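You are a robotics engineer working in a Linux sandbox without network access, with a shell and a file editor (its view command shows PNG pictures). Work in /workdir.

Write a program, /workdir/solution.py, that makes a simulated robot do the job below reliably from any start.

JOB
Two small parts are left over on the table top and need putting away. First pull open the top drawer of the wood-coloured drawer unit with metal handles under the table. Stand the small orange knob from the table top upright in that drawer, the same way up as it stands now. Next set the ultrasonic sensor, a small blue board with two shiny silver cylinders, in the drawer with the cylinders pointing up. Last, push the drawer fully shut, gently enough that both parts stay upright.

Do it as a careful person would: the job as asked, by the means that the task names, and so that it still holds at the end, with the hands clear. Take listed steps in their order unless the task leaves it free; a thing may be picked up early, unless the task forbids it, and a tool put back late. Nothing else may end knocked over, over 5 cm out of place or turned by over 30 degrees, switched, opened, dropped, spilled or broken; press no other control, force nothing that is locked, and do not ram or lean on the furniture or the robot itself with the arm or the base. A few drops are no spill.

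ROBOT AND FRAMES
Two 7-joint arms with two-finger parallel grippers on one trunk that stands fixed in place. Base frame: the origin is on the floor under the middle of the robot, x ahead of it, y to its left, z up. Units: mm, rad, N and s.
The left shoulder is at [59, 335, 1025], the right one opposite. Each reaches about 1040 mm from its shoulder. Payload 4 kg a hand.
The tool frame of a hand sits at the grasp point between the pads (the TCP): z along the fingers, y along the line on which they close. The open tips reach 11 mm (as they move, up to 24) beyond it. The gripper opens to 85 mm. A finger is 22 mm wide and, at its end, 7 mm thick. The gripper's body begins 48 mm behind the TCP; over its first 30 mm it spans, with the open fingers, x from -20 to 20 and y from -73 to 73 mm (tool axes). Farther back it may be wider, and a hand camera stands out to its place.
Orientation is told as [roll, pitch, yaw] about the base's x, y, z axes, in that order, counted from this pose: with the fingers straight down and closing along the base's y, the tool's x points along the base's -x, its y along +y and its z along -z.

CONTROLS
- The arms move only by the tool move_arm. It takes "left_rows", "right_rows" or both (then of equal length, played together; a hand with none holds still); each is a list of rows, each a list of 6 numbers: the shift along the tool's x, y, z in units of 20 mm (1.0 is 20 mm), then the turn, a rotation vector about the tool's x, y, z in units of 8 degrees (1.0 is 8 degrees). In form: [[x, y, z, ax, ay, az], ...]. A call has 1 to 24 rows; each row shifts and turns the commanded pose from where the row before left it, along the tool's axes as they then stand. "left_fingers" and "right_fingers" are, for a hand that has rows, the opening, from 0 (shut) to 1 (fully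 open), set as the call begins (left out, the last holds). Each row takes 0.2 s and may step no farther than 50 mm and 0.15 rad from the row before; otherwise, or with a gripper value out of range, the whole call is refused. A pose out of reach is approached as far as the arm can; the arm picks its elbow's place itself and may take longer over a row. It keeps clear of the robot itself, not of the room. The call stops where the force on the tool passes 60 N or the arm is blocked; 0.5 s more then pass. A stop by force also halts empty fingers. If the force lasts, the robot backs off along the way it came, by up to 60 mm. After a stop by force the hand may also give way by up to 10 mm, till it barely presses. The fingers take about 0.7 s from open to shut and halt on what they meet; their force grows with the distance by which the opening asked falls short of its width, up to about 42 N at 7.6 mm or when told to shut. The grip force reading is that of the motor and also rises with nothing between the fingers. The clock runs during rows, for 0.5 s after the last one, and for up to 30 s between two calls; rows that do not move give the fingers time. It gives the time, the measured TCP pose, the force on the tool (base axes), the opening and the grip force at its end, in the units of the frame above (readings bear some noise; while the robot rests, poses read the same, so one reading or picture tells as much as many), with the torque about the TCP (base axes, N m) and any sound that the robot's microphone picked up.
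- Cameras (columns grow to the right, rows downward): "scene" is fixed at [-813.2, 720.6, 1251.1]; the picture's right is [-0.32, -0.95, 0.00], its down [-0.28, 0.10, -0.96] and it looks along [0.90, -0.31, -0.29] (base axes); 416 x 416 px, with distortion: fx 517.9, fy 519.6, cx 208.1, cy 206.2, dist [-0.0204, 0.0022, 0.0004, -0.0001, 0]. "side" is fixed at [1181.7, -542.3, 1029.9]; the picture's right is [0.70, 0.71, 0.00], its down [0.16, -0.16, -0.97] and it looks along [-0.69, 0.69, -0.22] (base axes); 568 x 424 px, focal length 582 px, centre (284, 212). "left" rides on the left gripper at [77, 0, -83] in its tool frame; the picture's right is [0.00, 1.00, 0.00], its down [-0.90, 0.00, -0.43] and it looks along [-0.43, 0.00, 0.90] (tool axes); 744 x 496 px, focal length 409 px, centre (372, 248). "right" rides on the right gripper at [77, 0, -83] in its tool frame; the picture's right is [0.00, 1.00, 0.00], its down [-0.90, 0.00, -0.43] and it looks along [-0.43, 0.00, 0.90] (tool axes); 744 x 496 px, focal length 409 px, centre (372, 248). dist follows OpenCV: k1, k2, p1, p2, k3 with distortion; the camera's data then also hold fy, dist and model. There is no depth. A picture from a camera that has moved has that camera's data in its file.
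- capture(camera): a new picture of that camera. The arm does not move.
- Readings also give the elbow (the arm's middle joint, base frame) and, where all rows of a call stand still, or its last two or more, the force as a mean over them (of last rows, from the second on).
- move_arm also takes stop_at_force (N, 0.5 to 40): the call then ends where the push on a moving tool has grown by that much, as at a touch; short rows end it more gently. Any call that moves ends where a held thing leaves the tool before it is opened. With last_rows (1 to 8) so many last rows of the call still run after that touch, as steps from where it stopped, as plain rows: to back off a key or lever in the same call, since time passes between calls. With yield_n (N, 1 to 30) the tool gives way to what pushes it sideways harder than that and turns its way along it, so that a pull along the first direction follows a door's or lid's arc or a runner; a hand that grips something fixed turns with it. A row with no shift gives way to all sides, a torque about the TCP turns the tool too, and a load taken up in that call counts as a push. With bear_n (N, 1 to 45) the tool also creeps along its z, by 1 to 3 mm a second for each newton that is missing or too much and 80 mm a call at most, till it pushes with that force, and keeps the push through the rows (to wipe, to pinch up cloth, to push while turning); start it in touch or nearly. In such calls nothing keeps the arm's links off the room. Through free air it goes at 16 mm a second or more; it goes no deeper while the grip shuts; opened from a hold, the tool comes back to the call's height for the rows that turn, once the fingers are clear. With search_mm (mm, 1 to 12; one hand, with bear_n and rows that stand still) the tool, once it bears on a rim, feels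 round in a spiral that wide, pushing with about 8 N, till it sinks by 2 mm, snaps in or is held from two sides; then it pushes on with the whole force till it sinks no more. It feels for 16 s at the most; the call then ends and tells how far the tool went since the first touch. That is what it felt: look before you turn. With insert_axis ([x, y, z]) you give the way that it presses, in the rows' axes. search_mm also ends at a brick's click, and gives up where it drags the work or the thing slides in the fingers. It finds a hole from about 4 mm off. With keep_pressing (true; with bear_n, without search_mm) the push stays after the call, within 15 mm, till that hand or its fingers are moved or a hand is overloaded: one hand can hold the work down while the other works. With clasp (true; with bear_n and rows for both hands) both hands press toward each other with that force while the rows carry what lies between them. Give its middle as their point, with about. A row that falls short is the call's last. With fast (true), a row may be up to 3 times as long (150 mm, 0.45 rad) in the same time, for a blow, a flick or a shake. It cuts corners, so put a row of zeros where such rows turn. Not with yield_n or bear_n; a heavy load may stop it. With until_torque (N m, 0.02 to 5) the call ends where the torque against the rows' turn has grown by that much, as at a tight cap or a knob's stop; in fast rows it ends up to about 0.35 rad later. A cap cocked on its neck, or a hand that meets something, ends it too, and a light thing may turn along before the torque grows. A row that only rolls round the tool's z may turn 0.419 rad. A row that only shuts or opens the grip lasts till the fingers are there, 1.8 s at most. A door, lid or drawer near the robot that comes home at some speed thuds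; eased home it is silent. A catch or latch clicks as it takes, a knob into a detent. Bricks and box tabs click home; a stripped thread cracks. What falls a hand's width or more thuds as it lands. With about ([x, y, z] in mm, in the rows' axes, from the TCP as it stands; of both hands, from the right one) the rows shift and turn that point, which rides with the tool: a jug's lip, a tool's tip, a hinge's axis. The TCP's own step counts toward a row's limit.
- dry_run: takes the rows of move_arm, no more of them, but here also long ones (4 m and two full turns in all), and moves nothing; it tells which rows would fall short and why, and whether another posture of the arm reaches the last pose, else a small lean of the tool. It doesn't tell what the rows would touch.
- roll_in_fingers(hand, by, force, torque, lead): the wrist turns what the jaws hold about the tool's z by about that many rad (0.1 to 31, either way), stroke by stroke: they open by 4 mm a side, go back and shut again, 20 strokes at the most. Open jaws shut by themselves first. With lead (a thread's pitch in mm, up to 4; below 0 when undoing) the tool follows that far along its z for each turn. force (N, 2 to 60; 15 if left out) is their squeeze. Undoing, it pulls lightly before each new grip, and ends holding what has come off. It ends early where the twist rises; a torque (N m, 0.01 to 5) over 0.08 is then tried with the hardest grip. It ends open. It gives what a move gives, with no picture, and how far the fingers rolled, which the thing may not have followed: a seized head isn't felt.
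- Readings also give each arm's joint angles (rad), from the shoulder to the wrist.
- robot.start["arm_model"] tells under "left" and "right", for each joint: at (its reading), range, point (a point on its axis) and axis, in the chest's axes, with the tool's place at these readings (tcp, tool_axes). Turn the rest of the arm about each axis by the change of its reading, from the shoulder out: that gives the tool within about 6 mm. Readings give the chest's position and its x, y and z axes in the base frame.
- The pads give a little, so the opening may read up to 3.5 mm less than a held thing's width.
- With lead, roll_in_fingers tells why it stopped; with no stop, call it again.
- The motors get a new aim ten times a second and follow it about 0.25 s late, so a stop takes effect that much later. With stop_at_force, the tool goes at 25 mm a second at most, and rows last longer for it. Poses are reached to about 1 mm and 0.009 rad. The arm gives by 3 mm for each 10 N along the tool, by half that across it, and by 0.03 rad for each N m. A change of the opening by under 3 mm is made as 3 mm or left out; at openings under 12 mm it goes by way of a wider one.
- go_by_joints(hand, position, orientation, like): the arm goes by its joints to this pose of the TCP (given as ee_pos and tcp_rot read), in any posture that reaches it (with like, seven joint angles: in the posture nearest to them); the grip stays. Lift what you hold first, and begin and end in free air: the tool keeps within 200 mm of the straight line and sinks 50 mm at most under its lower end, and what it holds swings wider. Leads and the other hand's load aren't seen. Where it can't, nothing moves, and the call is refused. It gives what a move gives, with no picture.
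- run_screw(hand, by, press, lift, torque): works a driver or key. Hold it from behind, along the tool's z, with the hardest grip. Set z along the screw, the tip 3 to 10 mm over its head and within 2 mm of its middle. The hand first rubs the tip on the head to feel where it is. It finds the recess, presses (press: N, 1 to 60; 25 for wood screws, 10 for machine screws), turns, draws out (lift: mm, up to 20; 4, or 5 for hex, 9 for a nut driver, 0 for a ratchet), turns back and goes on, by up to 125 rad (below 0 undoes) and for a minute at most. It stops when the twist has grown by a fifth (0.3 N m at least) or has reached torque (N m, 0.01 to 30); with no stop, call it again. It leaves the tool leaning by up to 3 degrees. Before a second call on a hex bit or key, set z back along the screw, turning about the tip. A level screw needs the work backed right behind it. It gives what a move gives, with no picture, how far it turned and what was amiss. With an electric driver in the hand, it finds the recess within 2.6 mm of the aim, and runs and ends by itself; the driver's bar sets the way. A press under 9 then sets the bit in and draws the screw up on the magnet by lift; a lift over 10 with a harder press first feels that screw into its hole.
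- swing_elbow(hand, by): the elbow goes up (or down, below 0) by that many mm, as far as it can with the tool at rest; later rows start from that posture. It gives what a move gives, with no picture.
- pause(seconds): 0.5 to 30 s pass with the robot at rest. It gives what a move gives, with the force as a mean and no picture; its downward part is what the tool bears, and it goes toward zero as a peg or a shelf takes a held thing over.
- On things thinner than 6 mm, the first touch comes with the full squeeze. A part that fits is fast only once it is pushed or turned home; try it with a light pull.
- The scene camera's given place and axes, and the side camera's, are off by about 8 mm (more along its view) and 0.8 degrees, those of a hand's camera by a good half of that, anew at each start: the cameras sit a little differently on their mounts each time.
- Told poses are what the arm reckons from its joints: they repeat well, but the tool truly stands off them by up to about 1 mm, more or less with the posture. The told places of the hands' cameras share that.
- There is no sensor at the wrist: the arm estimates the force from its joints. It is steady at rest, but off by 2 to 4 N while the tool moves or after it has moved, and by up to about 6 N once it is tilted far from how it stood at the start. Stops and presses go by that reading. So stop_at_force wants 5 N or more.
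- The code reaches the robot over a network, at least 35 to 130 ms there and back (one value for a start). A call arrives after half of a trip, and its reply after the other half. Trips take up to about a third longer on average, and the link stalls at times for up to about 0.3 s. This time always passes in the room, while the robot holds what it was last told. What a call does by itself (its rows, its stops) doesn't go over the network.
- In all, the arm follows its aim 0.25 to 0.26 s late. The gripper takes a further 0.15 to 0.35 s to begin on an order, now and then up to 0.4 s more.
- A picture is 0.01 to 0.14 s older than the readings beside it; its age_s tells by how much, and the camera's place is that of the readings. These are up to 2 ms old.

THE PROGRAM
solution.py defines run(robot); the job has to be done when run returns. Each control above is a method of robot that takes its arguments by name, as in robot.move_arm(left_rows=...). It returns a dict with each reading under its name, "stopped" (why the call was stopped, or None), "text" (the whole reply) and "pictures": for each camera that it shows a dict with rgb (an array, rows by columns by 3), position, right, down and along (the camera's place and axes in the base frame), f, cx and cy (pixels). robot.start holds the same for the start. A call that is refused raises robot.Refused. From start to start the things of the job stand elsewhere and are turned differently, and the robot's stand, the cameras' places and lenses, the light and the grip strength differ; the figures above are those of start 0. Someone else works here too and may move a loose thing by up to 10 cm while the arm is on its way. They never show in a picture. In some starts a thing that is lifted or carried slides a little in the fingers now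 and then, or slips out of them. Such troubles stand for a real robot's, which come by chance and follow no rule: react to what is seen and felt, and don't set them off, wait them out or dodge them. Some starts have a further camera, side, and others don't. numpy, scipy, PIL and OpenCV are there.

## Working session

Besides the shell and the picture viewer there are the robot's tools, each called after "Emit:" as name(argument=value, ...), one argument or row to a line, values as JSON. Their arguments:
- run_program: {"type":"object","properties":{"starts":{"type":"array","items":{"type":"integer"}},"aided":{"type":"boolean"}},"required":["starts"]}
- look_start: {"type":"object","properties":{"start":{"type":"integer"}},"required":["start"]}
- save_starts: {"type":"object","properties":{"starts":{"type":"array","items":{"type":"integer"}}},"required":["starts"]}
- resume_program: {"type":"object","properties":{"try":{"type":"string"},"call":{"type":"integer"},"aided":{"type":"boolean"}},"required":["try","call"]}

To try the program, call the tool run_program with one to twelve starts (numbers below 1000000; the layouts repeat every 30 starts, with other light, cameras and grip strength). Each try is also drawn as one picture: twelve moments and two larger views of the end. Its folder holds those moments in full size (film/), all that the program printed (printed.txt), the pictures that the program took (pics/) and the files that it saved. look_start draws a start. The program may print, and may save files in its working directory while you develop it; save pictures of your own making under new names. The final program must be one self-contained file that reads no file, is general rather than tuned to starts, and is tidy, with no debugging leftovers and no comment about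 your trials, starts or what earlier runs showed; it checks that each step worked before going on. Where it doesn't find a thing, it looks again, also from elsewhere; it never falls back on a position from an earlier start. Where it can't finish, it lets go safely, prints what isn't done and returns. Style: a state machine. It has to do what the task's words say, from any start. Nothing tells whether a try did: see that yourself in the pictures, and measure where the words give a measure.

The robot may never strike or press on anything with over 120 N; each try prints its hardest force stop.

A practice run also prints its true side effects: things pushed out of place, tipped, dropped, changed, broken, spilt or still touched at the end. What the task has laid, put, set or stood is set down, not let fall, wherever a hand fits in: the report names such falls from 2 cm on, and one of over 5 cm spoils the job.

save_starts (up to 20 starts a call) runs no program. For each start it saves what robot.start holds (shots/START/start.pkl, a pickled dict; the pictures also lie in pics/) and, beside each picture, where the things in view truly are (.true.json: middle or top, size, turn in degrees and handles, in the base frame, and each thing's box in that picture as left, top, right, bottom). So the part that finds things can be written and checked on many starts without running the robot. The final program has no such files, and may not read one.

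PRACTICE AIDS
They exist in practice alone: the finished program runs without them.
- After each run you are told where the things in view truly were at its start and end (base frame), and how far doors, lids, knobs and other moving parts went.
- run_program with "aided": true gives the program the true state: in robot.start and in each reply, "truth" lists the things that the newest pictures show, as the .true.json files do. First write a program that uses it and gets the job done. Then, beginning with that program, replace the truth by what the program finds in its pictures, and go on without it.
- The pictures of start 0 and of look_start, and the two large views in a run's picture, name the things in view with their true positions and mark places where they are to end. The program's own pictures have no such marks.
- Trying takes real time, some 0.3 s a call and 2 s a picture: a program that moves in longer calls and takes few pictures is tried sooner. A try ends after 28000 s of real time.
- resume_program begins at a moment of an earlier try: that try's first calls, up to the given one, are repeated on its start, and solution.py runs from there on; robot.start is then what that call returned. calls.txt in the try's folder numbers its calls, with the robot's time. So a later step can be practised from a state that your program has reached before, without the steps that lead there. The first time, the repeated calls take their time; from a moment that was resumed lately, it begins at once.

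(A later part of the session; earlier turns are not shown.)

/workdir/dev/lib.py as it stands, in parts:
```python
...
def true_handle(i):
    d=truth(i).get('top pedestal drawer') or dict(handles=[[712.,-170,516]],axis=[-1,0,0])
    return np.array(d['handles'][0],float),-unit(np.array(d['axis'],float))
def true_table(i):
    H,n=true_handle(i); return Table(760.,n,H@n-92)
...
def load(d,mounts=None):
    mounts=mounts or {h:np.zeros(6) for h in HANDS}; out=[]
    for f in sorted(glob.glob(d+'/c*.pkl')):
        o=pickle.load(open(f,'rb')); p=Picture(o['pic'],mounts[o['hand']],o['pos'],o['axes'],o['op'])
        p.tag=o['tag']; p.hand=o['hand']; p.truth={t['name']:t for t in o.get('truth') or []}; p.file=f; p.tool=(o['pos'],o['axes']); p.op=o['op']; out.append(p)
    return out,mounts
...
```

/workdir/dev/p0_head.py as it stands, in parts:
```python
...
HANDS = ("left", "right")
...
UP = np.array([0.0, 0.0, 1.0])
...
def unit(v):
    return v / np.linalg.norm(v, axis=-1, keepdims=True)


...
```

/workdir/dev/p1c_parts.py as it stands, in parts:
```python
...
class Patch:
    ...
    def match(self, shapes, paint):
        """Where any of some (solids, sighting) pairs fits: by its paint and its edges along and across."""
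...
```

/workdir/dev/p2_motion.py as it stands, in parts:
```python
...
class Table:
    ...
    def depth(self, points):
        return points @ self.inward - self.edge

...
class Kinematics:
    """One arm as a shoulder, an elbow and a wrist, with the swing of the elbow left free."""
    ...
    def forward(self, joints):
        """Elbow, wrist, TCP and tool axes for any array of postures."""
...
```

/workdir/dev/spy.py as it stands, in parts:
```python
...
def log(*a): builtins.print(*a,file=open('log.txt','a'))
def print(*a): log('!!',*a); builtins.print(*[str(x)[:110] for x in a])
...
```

```bash
cd /workdir/runs/023_start122; grep -n "STATE carry_part" log.txt; tail -n +105 log.txt | cut -c1-200 | head -40; echo; cd ../023_start155; grep -v "cpu" log.txt | sed -n '50,200p' | cut -c1-150 | grep -v " mo \| go " ; grep -B3 "^!! carry" log.txt | cut -c1-170; cd /workdir/dev; cat holdst.py; python3 holdst.py 17 | tail -30
```

```text
69:STATE carry_part 
113:STATE carry_part 
   spot sensor [872. -17. 760.] ([872.7, -17.1, 759.8], 0.81, 118, 'upright', 0)
   cpu 0.1
STATE take_part 
   57 mo r 159.2 [862.6, -21.7, 783.3] F [1.1, -0.3, 0.3] op 48.4 0.1 q [0.3, 1.23, -0.12, 0.76, 0.01, 0.54, 0.18] dq  stopped in row 19 (right hand): the force on the tool changed by as much as was a
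   58 mo r 160.0 [864.4, -21.2, 788.1] F [0.8, -0.6, -0.6] op 48.4 0.0 q [0.3, 1.24, -0.11, 0.73, 0.01, 0.58, 0.17] dq   
   59 mo r 162.0 [864.5, -21.1, 788.1] F [0.7, -0.6, -0.4] op 20.1 39.0 q [0.3, 1.24, -0.11, 0.73, 0.01, 0.57, 0.17] dq   
   60 mo r 163.6 [865.1, -21.8, 829.9] F [0.7, 0.6, -0.4] op 20.1 38.7 q [0.3, 1.18, -0.11, 0.73, 0.01, 0.63, 0.17] dq   
   cpu 0.0
STATE carry_part 
   61 go r 168.4 [900.5, -68.7, 827.4] F [1.2, -0.3, -1.1] op 20.1 39.1 q [0.05, 1.21, -0.48, 1.13, -0.61, -0.2, 0.97] dq 0.1  
   62 go r 173.3 [710.8, -151.2, 829.6] F [0.3, 1.0, 1.2] op 0.0 29.7 q [-0.21, 1.05, -0.98, 1.63, -1.43, -0.81, 1.7] dq 0.08 stopped (right hand): the held thing left the tool; the commanded pose is 
   cpu 1.4
!! carry_part: stopped (right hand): the held thing left the tool; the commanded pose is now the measured one
STATE recover 
   63 mo r 174.7 [710.8, -151.1, 829.4] F [0.3, 1.0, 1.1] op 0.0 29.8 q [-0.21, 1.05, -0.98, 1.63, -1.43, -0.81, 1.7] dq   thud
   cpu 0.0
STATE find_part 
   64 go r 180.3 [679.3, -160.2, 871.8] F [0.3, 1.3, 0.7] op 0.0 29.5 q [0.26, 0.69, -0.0, 1.56, -0.01, 0.45, 0.02] dq 0.02  
   65 mo r 182.5 [679.3, -160.2, 871.9] F [0.3, 1.3, 0.6] op 70.7 0.2 q [0.26, 0.69, 0.0, 1.56, -0.01, 0.45, 0.02] dq   
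   pic 15
   spot sensor [ 711. -151.  760.] None
   67 go r 188.7 [797.7, -224.9, 1011.9] F [-0.9, 0.3, 0.0] op 70.7 0.1 q [0.14, 0.8, 0.0, 0.85, -0.01, 1.06, 0.01] dq 0.01  
   pic 16
   spot sensor [ 829. -221.  760.] None
   69 go r 209.8 [596.6, -294.5, 830.1] F [1.1, 0.3, 0.6] op 70.7 0.2 q [0.06, 0.62, -0.01, 1.82, 0.04, 0.4, -0.0] dq 0.02  
   70 go r 213.4 [499.2, -310.5, 661.4] F [1.4, 1.4, 0.1] op 70.7 0.1 q [0.05, 1.0, 0.01, 2.28, 0.01, -0.57, -0.01] dq 0.01  
   pic 17
   spot sensor [ 531. -309.  489.] None
   72 go r 221.9 [502.3, -141.2, 661.6] F [0.4, -0.4, 0.8] op 70.7 0.1 q [0.4, 0.99, -0.0, 2.15, -0.02, -0.43, 0.02] dq 0.02  
   pic 18
   spot sensor [ 532. -129.  489.] None
   74 go r 230.7 [583.9, -312.0, 654.8] F [0.9, 0.0, 0.4] op 70.7 0.2 q [0.03, 1.07, 0.0, 2.12, 0.01, -0.62, -0.0] dq 0.01  
   pic 19
   spot sensor [ 641. -310.  489.] None
   76 go r 239.0 [544.2, -254.2, 620.7] F [1.1, -0.3, 0.1] op 70.7 0.2 q [0.12, 1.12, -0.03, 2.11, -0.0, -0.55, 0.0] dq 0.01  
   77 go r 241.1 [587.3, -148.4, 654.5] F [0.2, -0.8, 0.0] op 70.7 0.0 q [0.32, 1.07, -0.01, 2.01, -0.0, -0.53, 0.01] dq 0.01  
   pic 20
   spot sensor [ 642. -130.  489.] None
   79 go r 251.4 [445.7, 158.3, 775.6] F [1.8, -0.7, -1.0] op 70.7 0.0 q [0.76, 0.83, -0.14, 1.74, -0.11, 0.09, -0.03] dq 0.05  
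   80 go r 255.2 [769.5, 46.6, 1004.2] F [0.7, 2.1, -0.5] op 70.7 0.2 q [0.48, 0.87, 0.0, 0.82, -0.0, 0.88, 0.0] dq 0.01  

   pic 9
   spot knob [818.  77. 761.] ([816.2, 76.8, 760.9], 0.68, 0, 'upright', 0)
   pic 10
   spot knob [816.  77. 761.] ([815.7, 76.8, 760.9], 0.74, 0, 'upright', 0)
STATE take_part 
STATE carry_part 
   REFUSED go_by_joints it found no way there; nothing moved [617.2377300666477, 6.413258276313238, 830.5046205841495] [0.9402123689267631, 0.99983238
!! carry_part: stopped (left hand): the held thing left the tool; the commanded pose is now the measured one
STATE recover 
STATE find_part 
   pic 11
   spot knob [513. -70. 490.] ([504.0, -17.0, 489.6], 0.49, 140, 'side', 90)
   pic 12
   spot knob [504. -17. 490.] ([505.0, -21.0, 489.6], 0.53, 140, 'side', 90)
STATE plan_part 
STATE approach_part ('left', [505.0, -21.0, 490.0], 320, 10, 20, 'gap', 7)
STATE take_part 
STATE carry_part 
!! carry_part: stopped (left hand): the held thing left the tool; the commanded pose is now the measured one
STATE recover 
STATE find_part 
   pic 13
   spot knob [513. -70. 490.] None
   pic 14
   spot knob [ 495. -160.  490.] None
   pic 15
   spot knob [494.  20. 490.] ([593.8, 88.9, 489.6], 0.33, 290, 'side', 90)
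   pic 16
   spot knob [594.  89. 490.] None
   pic 17
   spot knob [ 605. -160.  490.] None
   pic 18
   spot knob [604.  20. 490.] ([589.8, 88.4, 489.6], 0.39, 300, 'side', 90)
   spot knob [590.  88. 490.] None
   pic 19
   spot knob [732. -69. 761.] None
   pic 20
   spot knob [731. 231. 761.] None
   pic 21
   spot knob [ 733. -319.  761.] None
   pic 22
   spot knob [729. 531. 761.] None
   pic 23
   spot knob [ 495. -160.  490.] None
   pic 24
   spot knob [494.  20. 490.] ([593.8, 86.9, 489.6], 0.35, 290, 'side', 90)
   spot knob [594.  87. 490.] None
   pic 25
   spot knob [ 605. -160.  490.] None
   pic 26
   spot knob [604.  20. 490.] ([587.8, 88.4, 489.6], 0.39, 290, 'side', 90)
   pic 27
   spot knob [588.  88. 490.] None
   pic 28
   spot knob [732. -69. 761.] None
   pic 29
   spot knob [731. 231. 761.] None
   pic 30
   spot knob [ 733. -319.  761.] None
   pic 31
   spot knob [729. 531. 761.] None
!! The knob is nowhere to be seen.
STATE give_up 
STATE finish 
!! Not done: putting the knob away, putting the sensor away, shutting the drawer.
   47 go l 143.8 [506.7, 22.9, 804.1] F [-0.3, -2.2, -0.8] op 20.0 28.3 q [0.78, 0.68, 0.3, 2.15, 0.65, -0.37, -0.79] dq 0.05  
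   48 go l 145.7 [500.4, -5.6, 761.9] F [-1.0, -0.8, 0.6] op 0.0 22.7 q [0.76, 0.79, 0.19, 2.09, 0.43, -0.36, -0.43] dq 0.29 stopped (left hand): the held thing left the 
   cpu 5.5
!! carry_part: stopped (left hand): the held thing left the tool; the commanded pose is now the measured one
--
   64 go l 182.1 [499.6, -22.9, 810.1] F [0.2, -0.5, -0.6] op 20.0 28.5 q [0.79, 0.7, 0.03, 1.78, 0.44, 0.38, -0.18] dq 0.02  
   65 go l 183.6 [553.9, 9.4, 815.5] F [1.1, 0.3, -0.1] op 0.0 21.9 q [0.66, 0.74, 0.0, 1.62, 0.33, 0.53, -0.16] dq 0.33 stopped (left hand): the held thing left the tool
   cpu 1.9
!! carry_part: stopped (left hand): the held thing left the tool; the commanded pose is now the measured one
import glob,re,sys
for d in sorted(glob.glob('/workdir/runs/0*_start*')):
    if int(d.split('/')[-1][:3])<int(sys.argv[1]): continue
    try: L=open(d+'/log.txt').read().split('\n')
    except: continue
    out=[];t0=None;st='';t=0;z=0
    for l in L:
        m=re.match(r'\s+\d+ (go|mo) . ([\d.]+) \[.*?, .*?, (.*?)\].* op ([\d.]+) ([\d.]+)',l)
        if l.startswith('STATE'): st=l.split()[1]
        if not m: continue
        t=float(m[2]);z=float(m[3]);op=float(m[4]);g=float(m[5])
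        if t0 is None and st=='take_part' and g>15 and op>8: t0=t;z0=z
        elif t0 is not None and op<5: out.append(f'SLIP({t-t0:.0f}s,dz{z-z0:.0f})');t0=None
        elif t0 is not None and g<5: out.append(f'{t-t0:.0f}');t0=None
    if out: print(d[14:],' '.join(out))
021_start108 15 14
021_start109 13 15
021_start110 16 15
021_start111 14 15
021_start112 27 SLIP(7s,dz2) 8
021_start113 16 21
022_start114 15 29
022_start115 16 15
022_start116 15 18
022_start117 SLIP(3s,dz39) 14 16
022_start118 16 26
022_start119 26 16
022_start120 26 30
022_start121 27 17
022_start125 27 5
022_start127 15
022_start128 15 18
022_start135 15 8 10
023_start122 14 SLIP(11s,dz42)
023_start124 16 15
023_start138 18 5
023_start142 28 15
023_start149 SLIP(5s,dz44) 27 18
023_start150 26 32
023_start151 30 17
023_start155 SLIP(23s,dz-28) SLIP(8s,dz297)
023_start157 SLIP(11s,dz-251) 12 SLIP(17s,dz19) 23 18 6 SLIP(1s,dz37) 13 SLIP(6s,dz38) 11 12
023_start158 SLIP(4s,dz41) 17 10 21 15
023_start165 15 13
023_start187 15 16
```

View /workdir/runs/023_start122/film.png

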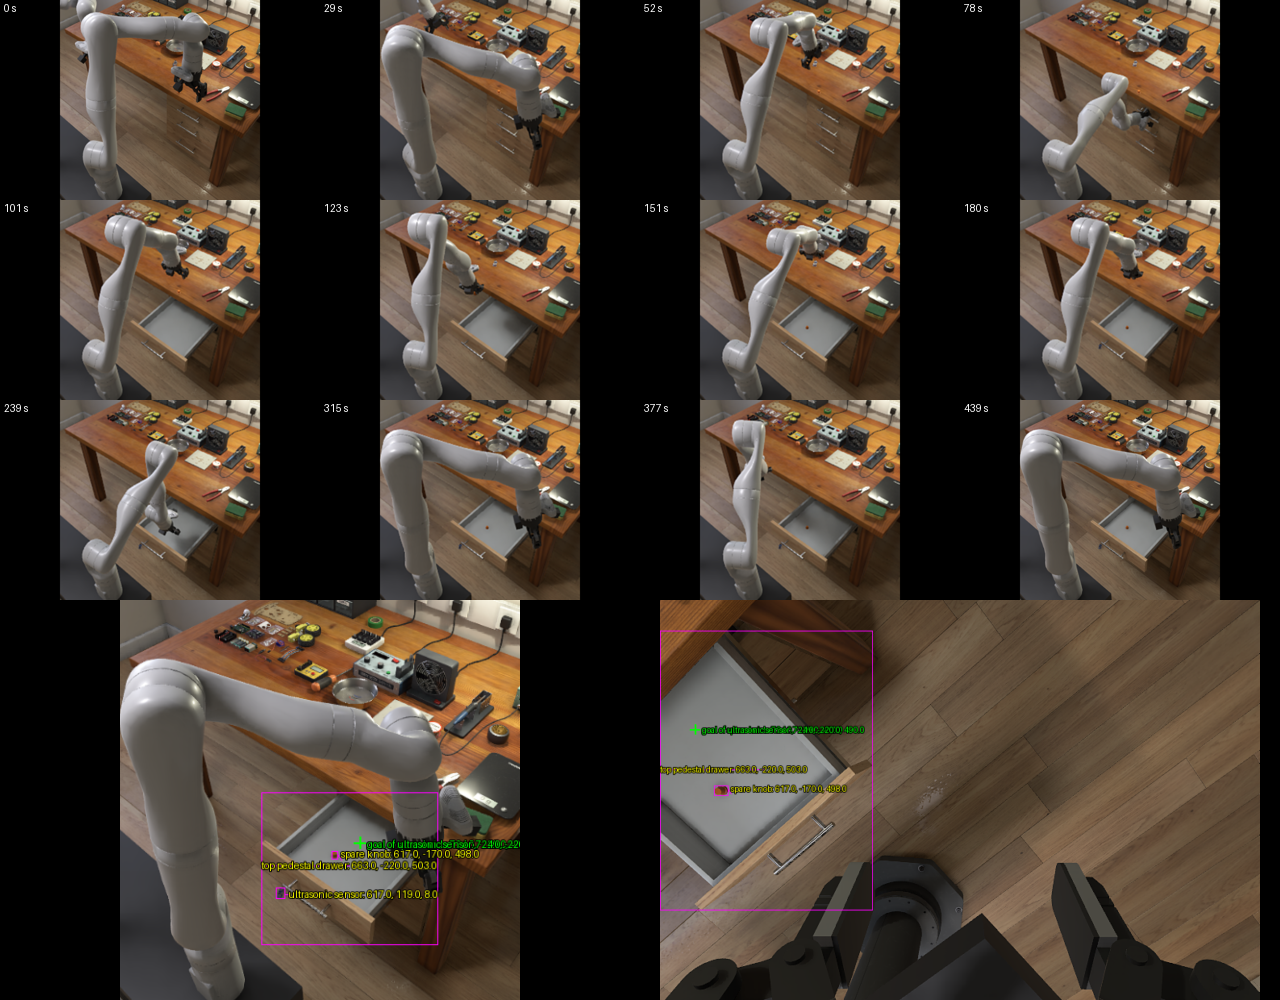

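```bash
cd /workdir/dev; cat > slips.py <<'E'
from lib import *
import re,ast
for d in sorted(glob.glob('/workdir/runs/0*_start*')):
    r=int(d.split('/')[-1][:3])
    if r<int(sys.argv[1]) or r in(15,16,18,19,20) or not os.path.exists(d+'/log.txt'): continue
    n=int(d.split('start')[-1]); st=pickle.load(open(f'/workdir/shots/{n%30}/start.pkl','rb')); K={h[0]:Kinematics(st,h) for h in HANDS}
    L=open(d+'/log.txt').read().split('\n'); part=None; prev=None; state=''; t0=0; g=None
    for i,l in enumerate(L):
        m=re.match(r'\s+spot (\w+)',l)
        if m: part=m[1]
        if l.startswith('STATE'): state=l.split()[1]
        m=re.match(r'\s+(\d+) (go|mo) (\w) (\S+) (\[.*?\]) .* op (\S+) (\S+) q (\[.*?\])',l)
        if not m: continue
        if state=='take_part' and float(m[7])>15 and (not prev or float(prev[7])<5): t0=float(m[4]); g=m
        if 'left the tool' in l:
            q=np.array(ast.literal_eval(m[8])); _,_,t,a=K[m[3]].forward(q); t=np.array(ast.literal_eval(m[5])); land=None
            for l2 in L[i:]:
                s=re.match(r'\s+spot '+part+r' \[.*?\] \((\[.*?\]), \S+, \S+, (\S+?)[,)]',l2)
                if s: land=np.array(ast.literal_eval(s[1])); break
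            fw=unit(a[:,0]*[1,1,0]); off=land is not None and (round((land-t)@fw),round((land-t)@np.cross(UP,fw)),round(land[2]-t[2]+28),s[2])
            print(d[14:],m[1],m[2],state[:5],part,'w',prev[6],'F',prev[7],'dt',round(float(m[4])-t0),'lean',round(np.degrees(np.arcsin(a[2,0]))),'op',m[6],'off(fwd,side,dz)',off)
        prev=m
E
python3 slips.py 10
```

```text
010_start6 63 go carry sensor w 16.3 F 36.8 dt 12 lean 26 op 0.0 off(fwd,side,dz) False
010_start7 47 go carry knob w 19.9 F 29.2 dt 4 lean 25 op 0.0 off(fwd,side,dz) False
012_start22 40 go carry knob w 19.5 F 27.9 dt 8 lean -21 op 0.0 off(fwd,side,dz) (-16, -5, -41, "'upright'")
012_start22 77 go carry knob w 19.5 F 28.3 dt 10 lean -19 op 0.0 off(fwd,side,dz) False
013_start16 115 mo set_p sensor w 44.8 F 41.8 dt 15 lean -30 op 0.0 off(fwd,side,dz) (15, 1, -38, "'upright'")
014_start30 40 go carry knob w 19.6 F 39.0 dt 11 lean 28 op 0.0 off(fwd,side,dz) (23, 18, -46, "'upright'")
014_start30 77 mo take_ sensor w 42.0 F 37.9 dt 1 lean 25 op 31.2 off(fwd,side,dz) (6, 2, -39, "'upright'")
014_start37 53 go carry knob w 20.1 F 39.5 dt 3 lean 25 op 0.0 off(fwd,side,dz) (-2, 53, -41, "'upright'")
014_start37 67 go carry knob w 19.8 F 39.2 dt 3 lean 25 op 0.0 off(fwd,side,dz) (12, 21, -41, "'upright'")
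014_start37 104 go carry sensor w 16.0 F 38.5 dt 16 lean 26 op 0.0 off(fwd,side,dz) (28, -7, -134, "'upright'")
014_start37 125 mo set_p sensor w 42.2 F 0.0 dt 12 lean 10 op 32.3 off(fwd,side,dz) (3, 1, -18, "'upright'")
014_start38 68 go carry sensor w 16.4 F 30.3 dt 12 lean 25 op 0.0 off(fwd,side,dz) (-76, -22, -312, "'upright'")
017_start64 64 go carry sensor w 42.0 F 30.0 dt 12 lean 22 op 31.9 off(fwd,side,dz) (2, 10, -325, "'upright'")
017_start67 49 go carry knob w 20.2 F 21.1 dt 3 lean 24 op 0.0 off(fwd,side,dz) (-15, 21, -41, "'upright'")
017_start67 85 go carry sensor w 20.2 F 20.8 dt 10 lean 24 op 0.0 off(fwd,side,dz) (-2, 51, -43, "'upright'")
021_start112 64 go carry sensor w 41.6 F 28.1 dt 7 lean 19 op 0.0 off(fwd,side,dz) (7, -2, -272, "'upright'")
022_start117 42 go carry knob w 19.6 F 29.8 dt 3 lean 25 op 0.0 off(fwd,side,dz) (2, 39, -40, "'upright'")
022_start125 67 go carry sensor w 43.1 F 33.6 dt 5 lean 29 op 16.5 off(fwd,side,dz) (1, 11, -316, "'upright'")
022_start135 71 mo set_p sensor w 43.6 F 28.0 dt 8 lean 25 op 14.4 off(fwd,side,dz) (-14, 15, -83, "'upright'")
023_start122 62 go carry sensor w 20.1 F 39.1 dt 11 lean 35 op 0.0 off(fwd,side,dz) False
023_start138 70 go carry sensor w 42.1 F 38.2 dt 5 lean 26 op 16.8 off(fwd,side,dz) (1, 0, -319, "'upright'")
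023_start149 39 go carry knob w 20.0 F 27.8 dt 5 lean 30 op 0.0 off(fwd,side,dz) (13, 7, -44, "'upright'")
023_start155 48 go carry knob w 20.0 F 28.3 dt 23 lean 34 op 0.0 off(fwd,side,dz) (10, -7, -244, "'side'")
023_start155 65 go carry knob w 20.0 F 28.5 dt 8 lean 14 op 0.0 off(fwd,side,dz) (-28, 84, -298, "'side'")
023_start157 45 mo set_p knob w 20.0 F 42.1 dt 11 lean 25 op 0.0 off(fwd,side,dz) (8, 2, -21, "'upright'")
023_start157 46 mo recov knob w 0.0 F 32.2 dt 12 lean 25 op 0.0 off(fwd,side,dz) (8, 2, -21, "'upright'")
023_start157 83 go carry sensor w 15.5 F 41.9 dt 17 lean 46 op 0.0 off(fwd,side,dz) (63, -42, -292, "'down'")
023_start157 121 go carry sensor w 45.5 F 41.3 dt 18 lean -21 op 20.4 off(fwd,side,dz) (-7, 31, -49, "'down'")
023_start157 136 go carry sensor w 45.5 F 42.0 dt 6 lean -10 op 12.9 off(fwd,side,dz) (-10, 28, -52, "'side'")
023_start157 149 mo take_ sensor w 15.9 F 41.6 dt 1 lean 40 op 0.0 off(fwd,side,dz) (11, -3, -39, "'side'")
023_start157 181 go carry sensor w 44.8 F 41.8 dt 6 lean -23 op 0.0 off(fwd,side,dz) (-31, 13, -39, "'upright'")
023_start157 201 go carry sensor w 44.8 F 40.8 dt 11 lean 19 op 20.4 off(fwd,side,dz) (-5, 13, -44, "'upright'")
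023_start158 47 go carry knob w 19.6 F 37.4 dt 4 lean 25 op 0.0 off(fwd,side,dz) (-2, 22, -42, "'down'")
```

```bash
cd /workdir/dev; cat > expo.py <<'E'
from lib import *
import re,ast
tot=[]
for d in sorted(sum((glob.glob(f'/workdir/runs/{p}_start*') for p in sys.argv[1:]),[])):
    n=int(d.split('start')[-1]); st=pickle.load(open(f'/workdir/shots/{n%30}/start.pkl','rb')); K={h[0]:Kinematics(st,h) for h in HANDS}
    T=true_table(n); H=true_handle(n)[0]; last={}; state=''; t=0; out=[]; cur=None
    for l in open(d+'/log.txt'):
        if l.startswith('STATE'):
            state=l.split()[1]
            if state=='carry_part': cur=[0,0,0,0]; out.append(cur)
        m=re.match(r'\s+(\d+) (go|mo) (\w) (\S+) .* op (\S+) .* q (\[.*?\])',l)
        if not m: continue
        h=m.group(3); q=np.array(ast.literal_eval(m.group(6))); t1=float(m[4])
        if state in('carry_part','set_part_down') and h in last:
            p=K[h].forward(np.linspace(last[h],q,50))[2]; hi=(T.depth(p)<10)&(p[:,2]>490+28+60)
            cur[0]+=t1-t; cur[1]+=(t1-t)*hi.mean(); cur[2]+=np.linalg.norm(np.diff(p,axis=0),axis=1)@hi[1:]
            if hi.any(): cur[3]=max(cur[3],np.abs((p[hi]-H)@T.left).max())
        last[h]=q; t=t1
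    tot+=out; print(d[14:],[tuple(int(round(x)) for x in c) for c in out])
print(np.mean(tot,0))
E
python3 expo.py 022 023; grep -A12 "STATE carry_part" ../runs/023_start155/log.txt | head -14 | cut -c1-170;  grep -A9 "STATE carry_part" ../runs/023_start142/log.txt | head -10 | cut -c1-170
```

```text
022_start114 [(16, 6, 522, 95), (30, 9, 430, 89)]
022_start115 [(17, 7, 504, 91), (16, 7, 431, 85)]
022_start116 [(16, 8, 446, 115), (20, 8, 476, 61)]
022_start117 [(1, 0, 0, 0), (15, 6, 517, 96), (17, 7, 729, 287)]
022_start118 [(17, 7, 526, 89), (27, 8, 422, 94)]
022_start119 [(27, 10, 499, 45), (17, 8, 543, 93)]
022_start120 [(26, 10, 524, 60), (31, 9, 590, 100)]
022_start121 [(28, 9, 483, 48), (18, 8, 508, 93)]
022_start125 [(28, 10, 470, 57), (4, 2, 97, 16)]
022_start127 [(16, 6, 527, 72)]
022_start128 [(16, 6, 451, 54), (19, 7, 558, 95)]
022_start135 [(16, 7, 473, 44), (6, 6, 361, 86), (11, 1, 72, 98)]
023_start122 [(14, 7, 484, 87), (10, 0, 0, 0)]
023_start124 [(16, 6, 548, 102), (15, 6, 484, 95)]
023_start138 [(19, 9, 504, 39), (4, 2, 91, 96)]
023_start142 [(29, 9, 509, 120), (16, 7, 449, 119)]
023_start149 [(4, 0, 0, 0), (28, 10, 495, 57), (19, 9, 487, 90)]
023_start150 [(26, 10, 542, 81), (32, 15, 785, 115)]
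023_start151 [(31, 10, 450, 76), (18, 8, 511, 83)]
023_start155 [(22, 9, 272, 97), (7, 6, 312, 79)]
023_start157 [(10, 6, 466, 75), (12, 1, 72, 105), (15, 3, 96, 46), (24, 5, 183, 64), (16, 1, 11, 24), (4, 0, 0, 0), (14, 1, 30, 68), (4, 0, 0, 0), (10, 0, 0, 0), (13, 1, 68, 140)]
023_start158 [(2, 0, 0, 0), (18, 8, 511, 57), (11, 1, 70, 87), (22, 1, 47, 26), (16, 6, 483, 93)]
023_start165 [(15, 7, 421, 94), (14, 7, 428, 95)]
023_start187 [(16, 6, 527, 73), (17, 8, 449, 92)]
[ 16.6147541    5.8704918  359.74558109  74.40893798]
STATE carry_part 
   43 go l 129.3 [720.4, -107.2, 834.0] F [-0.3, -2.4, 0.0] op 20.0 29.1 q [0.78, 0.98, 0.35, 1.46, 0.84, -0.25, -1.24] dq 0.06  
   REFUSED go_by_joints it found no way there; nothing moved [617.2377300666477, 6.413258276313238, 830.5046205841495] [0.9402123689267631, 0.9998323881110852, 0.97803539
   44 go l 132.1 [693.2, -86.2, 846.8] F [-1.7, -2.1, 0.0] op 20.0 29.0 q [0.82, 0.95, 0.59, 1.51, 1.33, -0.58, -1.45] dq 0.07  
   45 go l 134.2 [616.5, 6.0, 831.2] F [0.7, -2.3, -0.8] op 20.0 28.7 q [0.94, 0.96, 0.95, 1.55, 1.8, -0.97, -1.71] dq 0.04  
   46 go l 141.0 [529.8, -110.4, 844.6] F [-1.2, -1.1, 1.2] op 20.0 28.8 q [1.07, 0.83, 0.69, 1.91, 1.12, -0.74, -1.37] dq 0.07  
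   47 go l 143.8 [506.7, 22.9, 804.1] F [-0.3, -2.2, -0.8] op 20.0 28.3 q [0.78, 0.68, 0.3, 2.15, 0.65, -0.37, -0.79] dq 0.05  
   48 go l 145.7 [500.4, -5.6, 761.9] F [-1.0, -0.8, 0.6] op 0.0 22.7 q [0.76, 0.79, 0.19, 2.09, 0.43, -0.36, -0.43] dq 0.29 stopped (left hand): the held thing left the 
   cpu 5.5
!! carry_part: stopped (left hand): the held thing left the tool; the commanded pose is now the measured one
STATE recover 
   49 mo l 147.0 [501.1, -5.8, 763.2] F [-1.7, -1.3, -0.2] op 0.0 23.4 q [0.76, 0.79, 0.19, 2.09, 0.44, -0.36, -0.44] dq   
   cpu 0.0
--
STATE carry_part 
   42 go r 131.8 [892.0, 68.0, 853.2] F [1.9, 0.4, -1.8] op 19.5 32.9 q [0.25, 1.25, -0.43, 0.97, -0.64, -0.17, 0.81] dq 0.01  
   43 go r 137.4 [662.7, -101.9, 829.1] F [1.3, 0.7, -0.7] op 19.5 33.1 q [-0.21, 1.14, -1.2, 1.66, -1.46, -1.0, 1.81] dq 0.05  
   44 go r 142.3 [527.5, -52.5, 831.2] F [2.8, 0.0, -1.2] op 19.5 32.9 q [0.07, 0.82, -0.82, 2.16, -1.0, -0.79, 0.94] dq 0.08  
   45 go r 146.1 [511.4, -234.9, 629.4] F [2.3, -0.4, -0.3] op 19.5 32.9 q [0.2, 1.13, -0.0, 2.25, -0.0, -0.76, 0.0] dq 0.01  
   cpu 3.2
STATE set_part_down ('right', [583.0, -220.0, 487.0], 12, 30, 20, 'gap', 31)
   46 mo r 148.3 [570.2, -222.3, 535.2] F [0.5, -0.2, -0.4] op 19.5 33.1 q [0.21, 1.36, -0.0, 1.93, -0.0, -0.67, 0.0] dq   
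   47 mo r 151.2 [572.8, -222.0, 518.9] F [1.7, -1.2, -0.5] op 19.5 33.0 q [0.2, 1.4, -0.0, 1.89, 0.01, -0.67, 0.0] dq  stopped in row 11 (right hand): the force on the t
   48 mo r 153.0 [572.7, -222.0, 518.9] F [1.3, -1.3, -1.0] op 37.2 0.0 q [0.2, 1.4, -0.0, 1.89, 0.01, -0.67, 0.0] dq   
```

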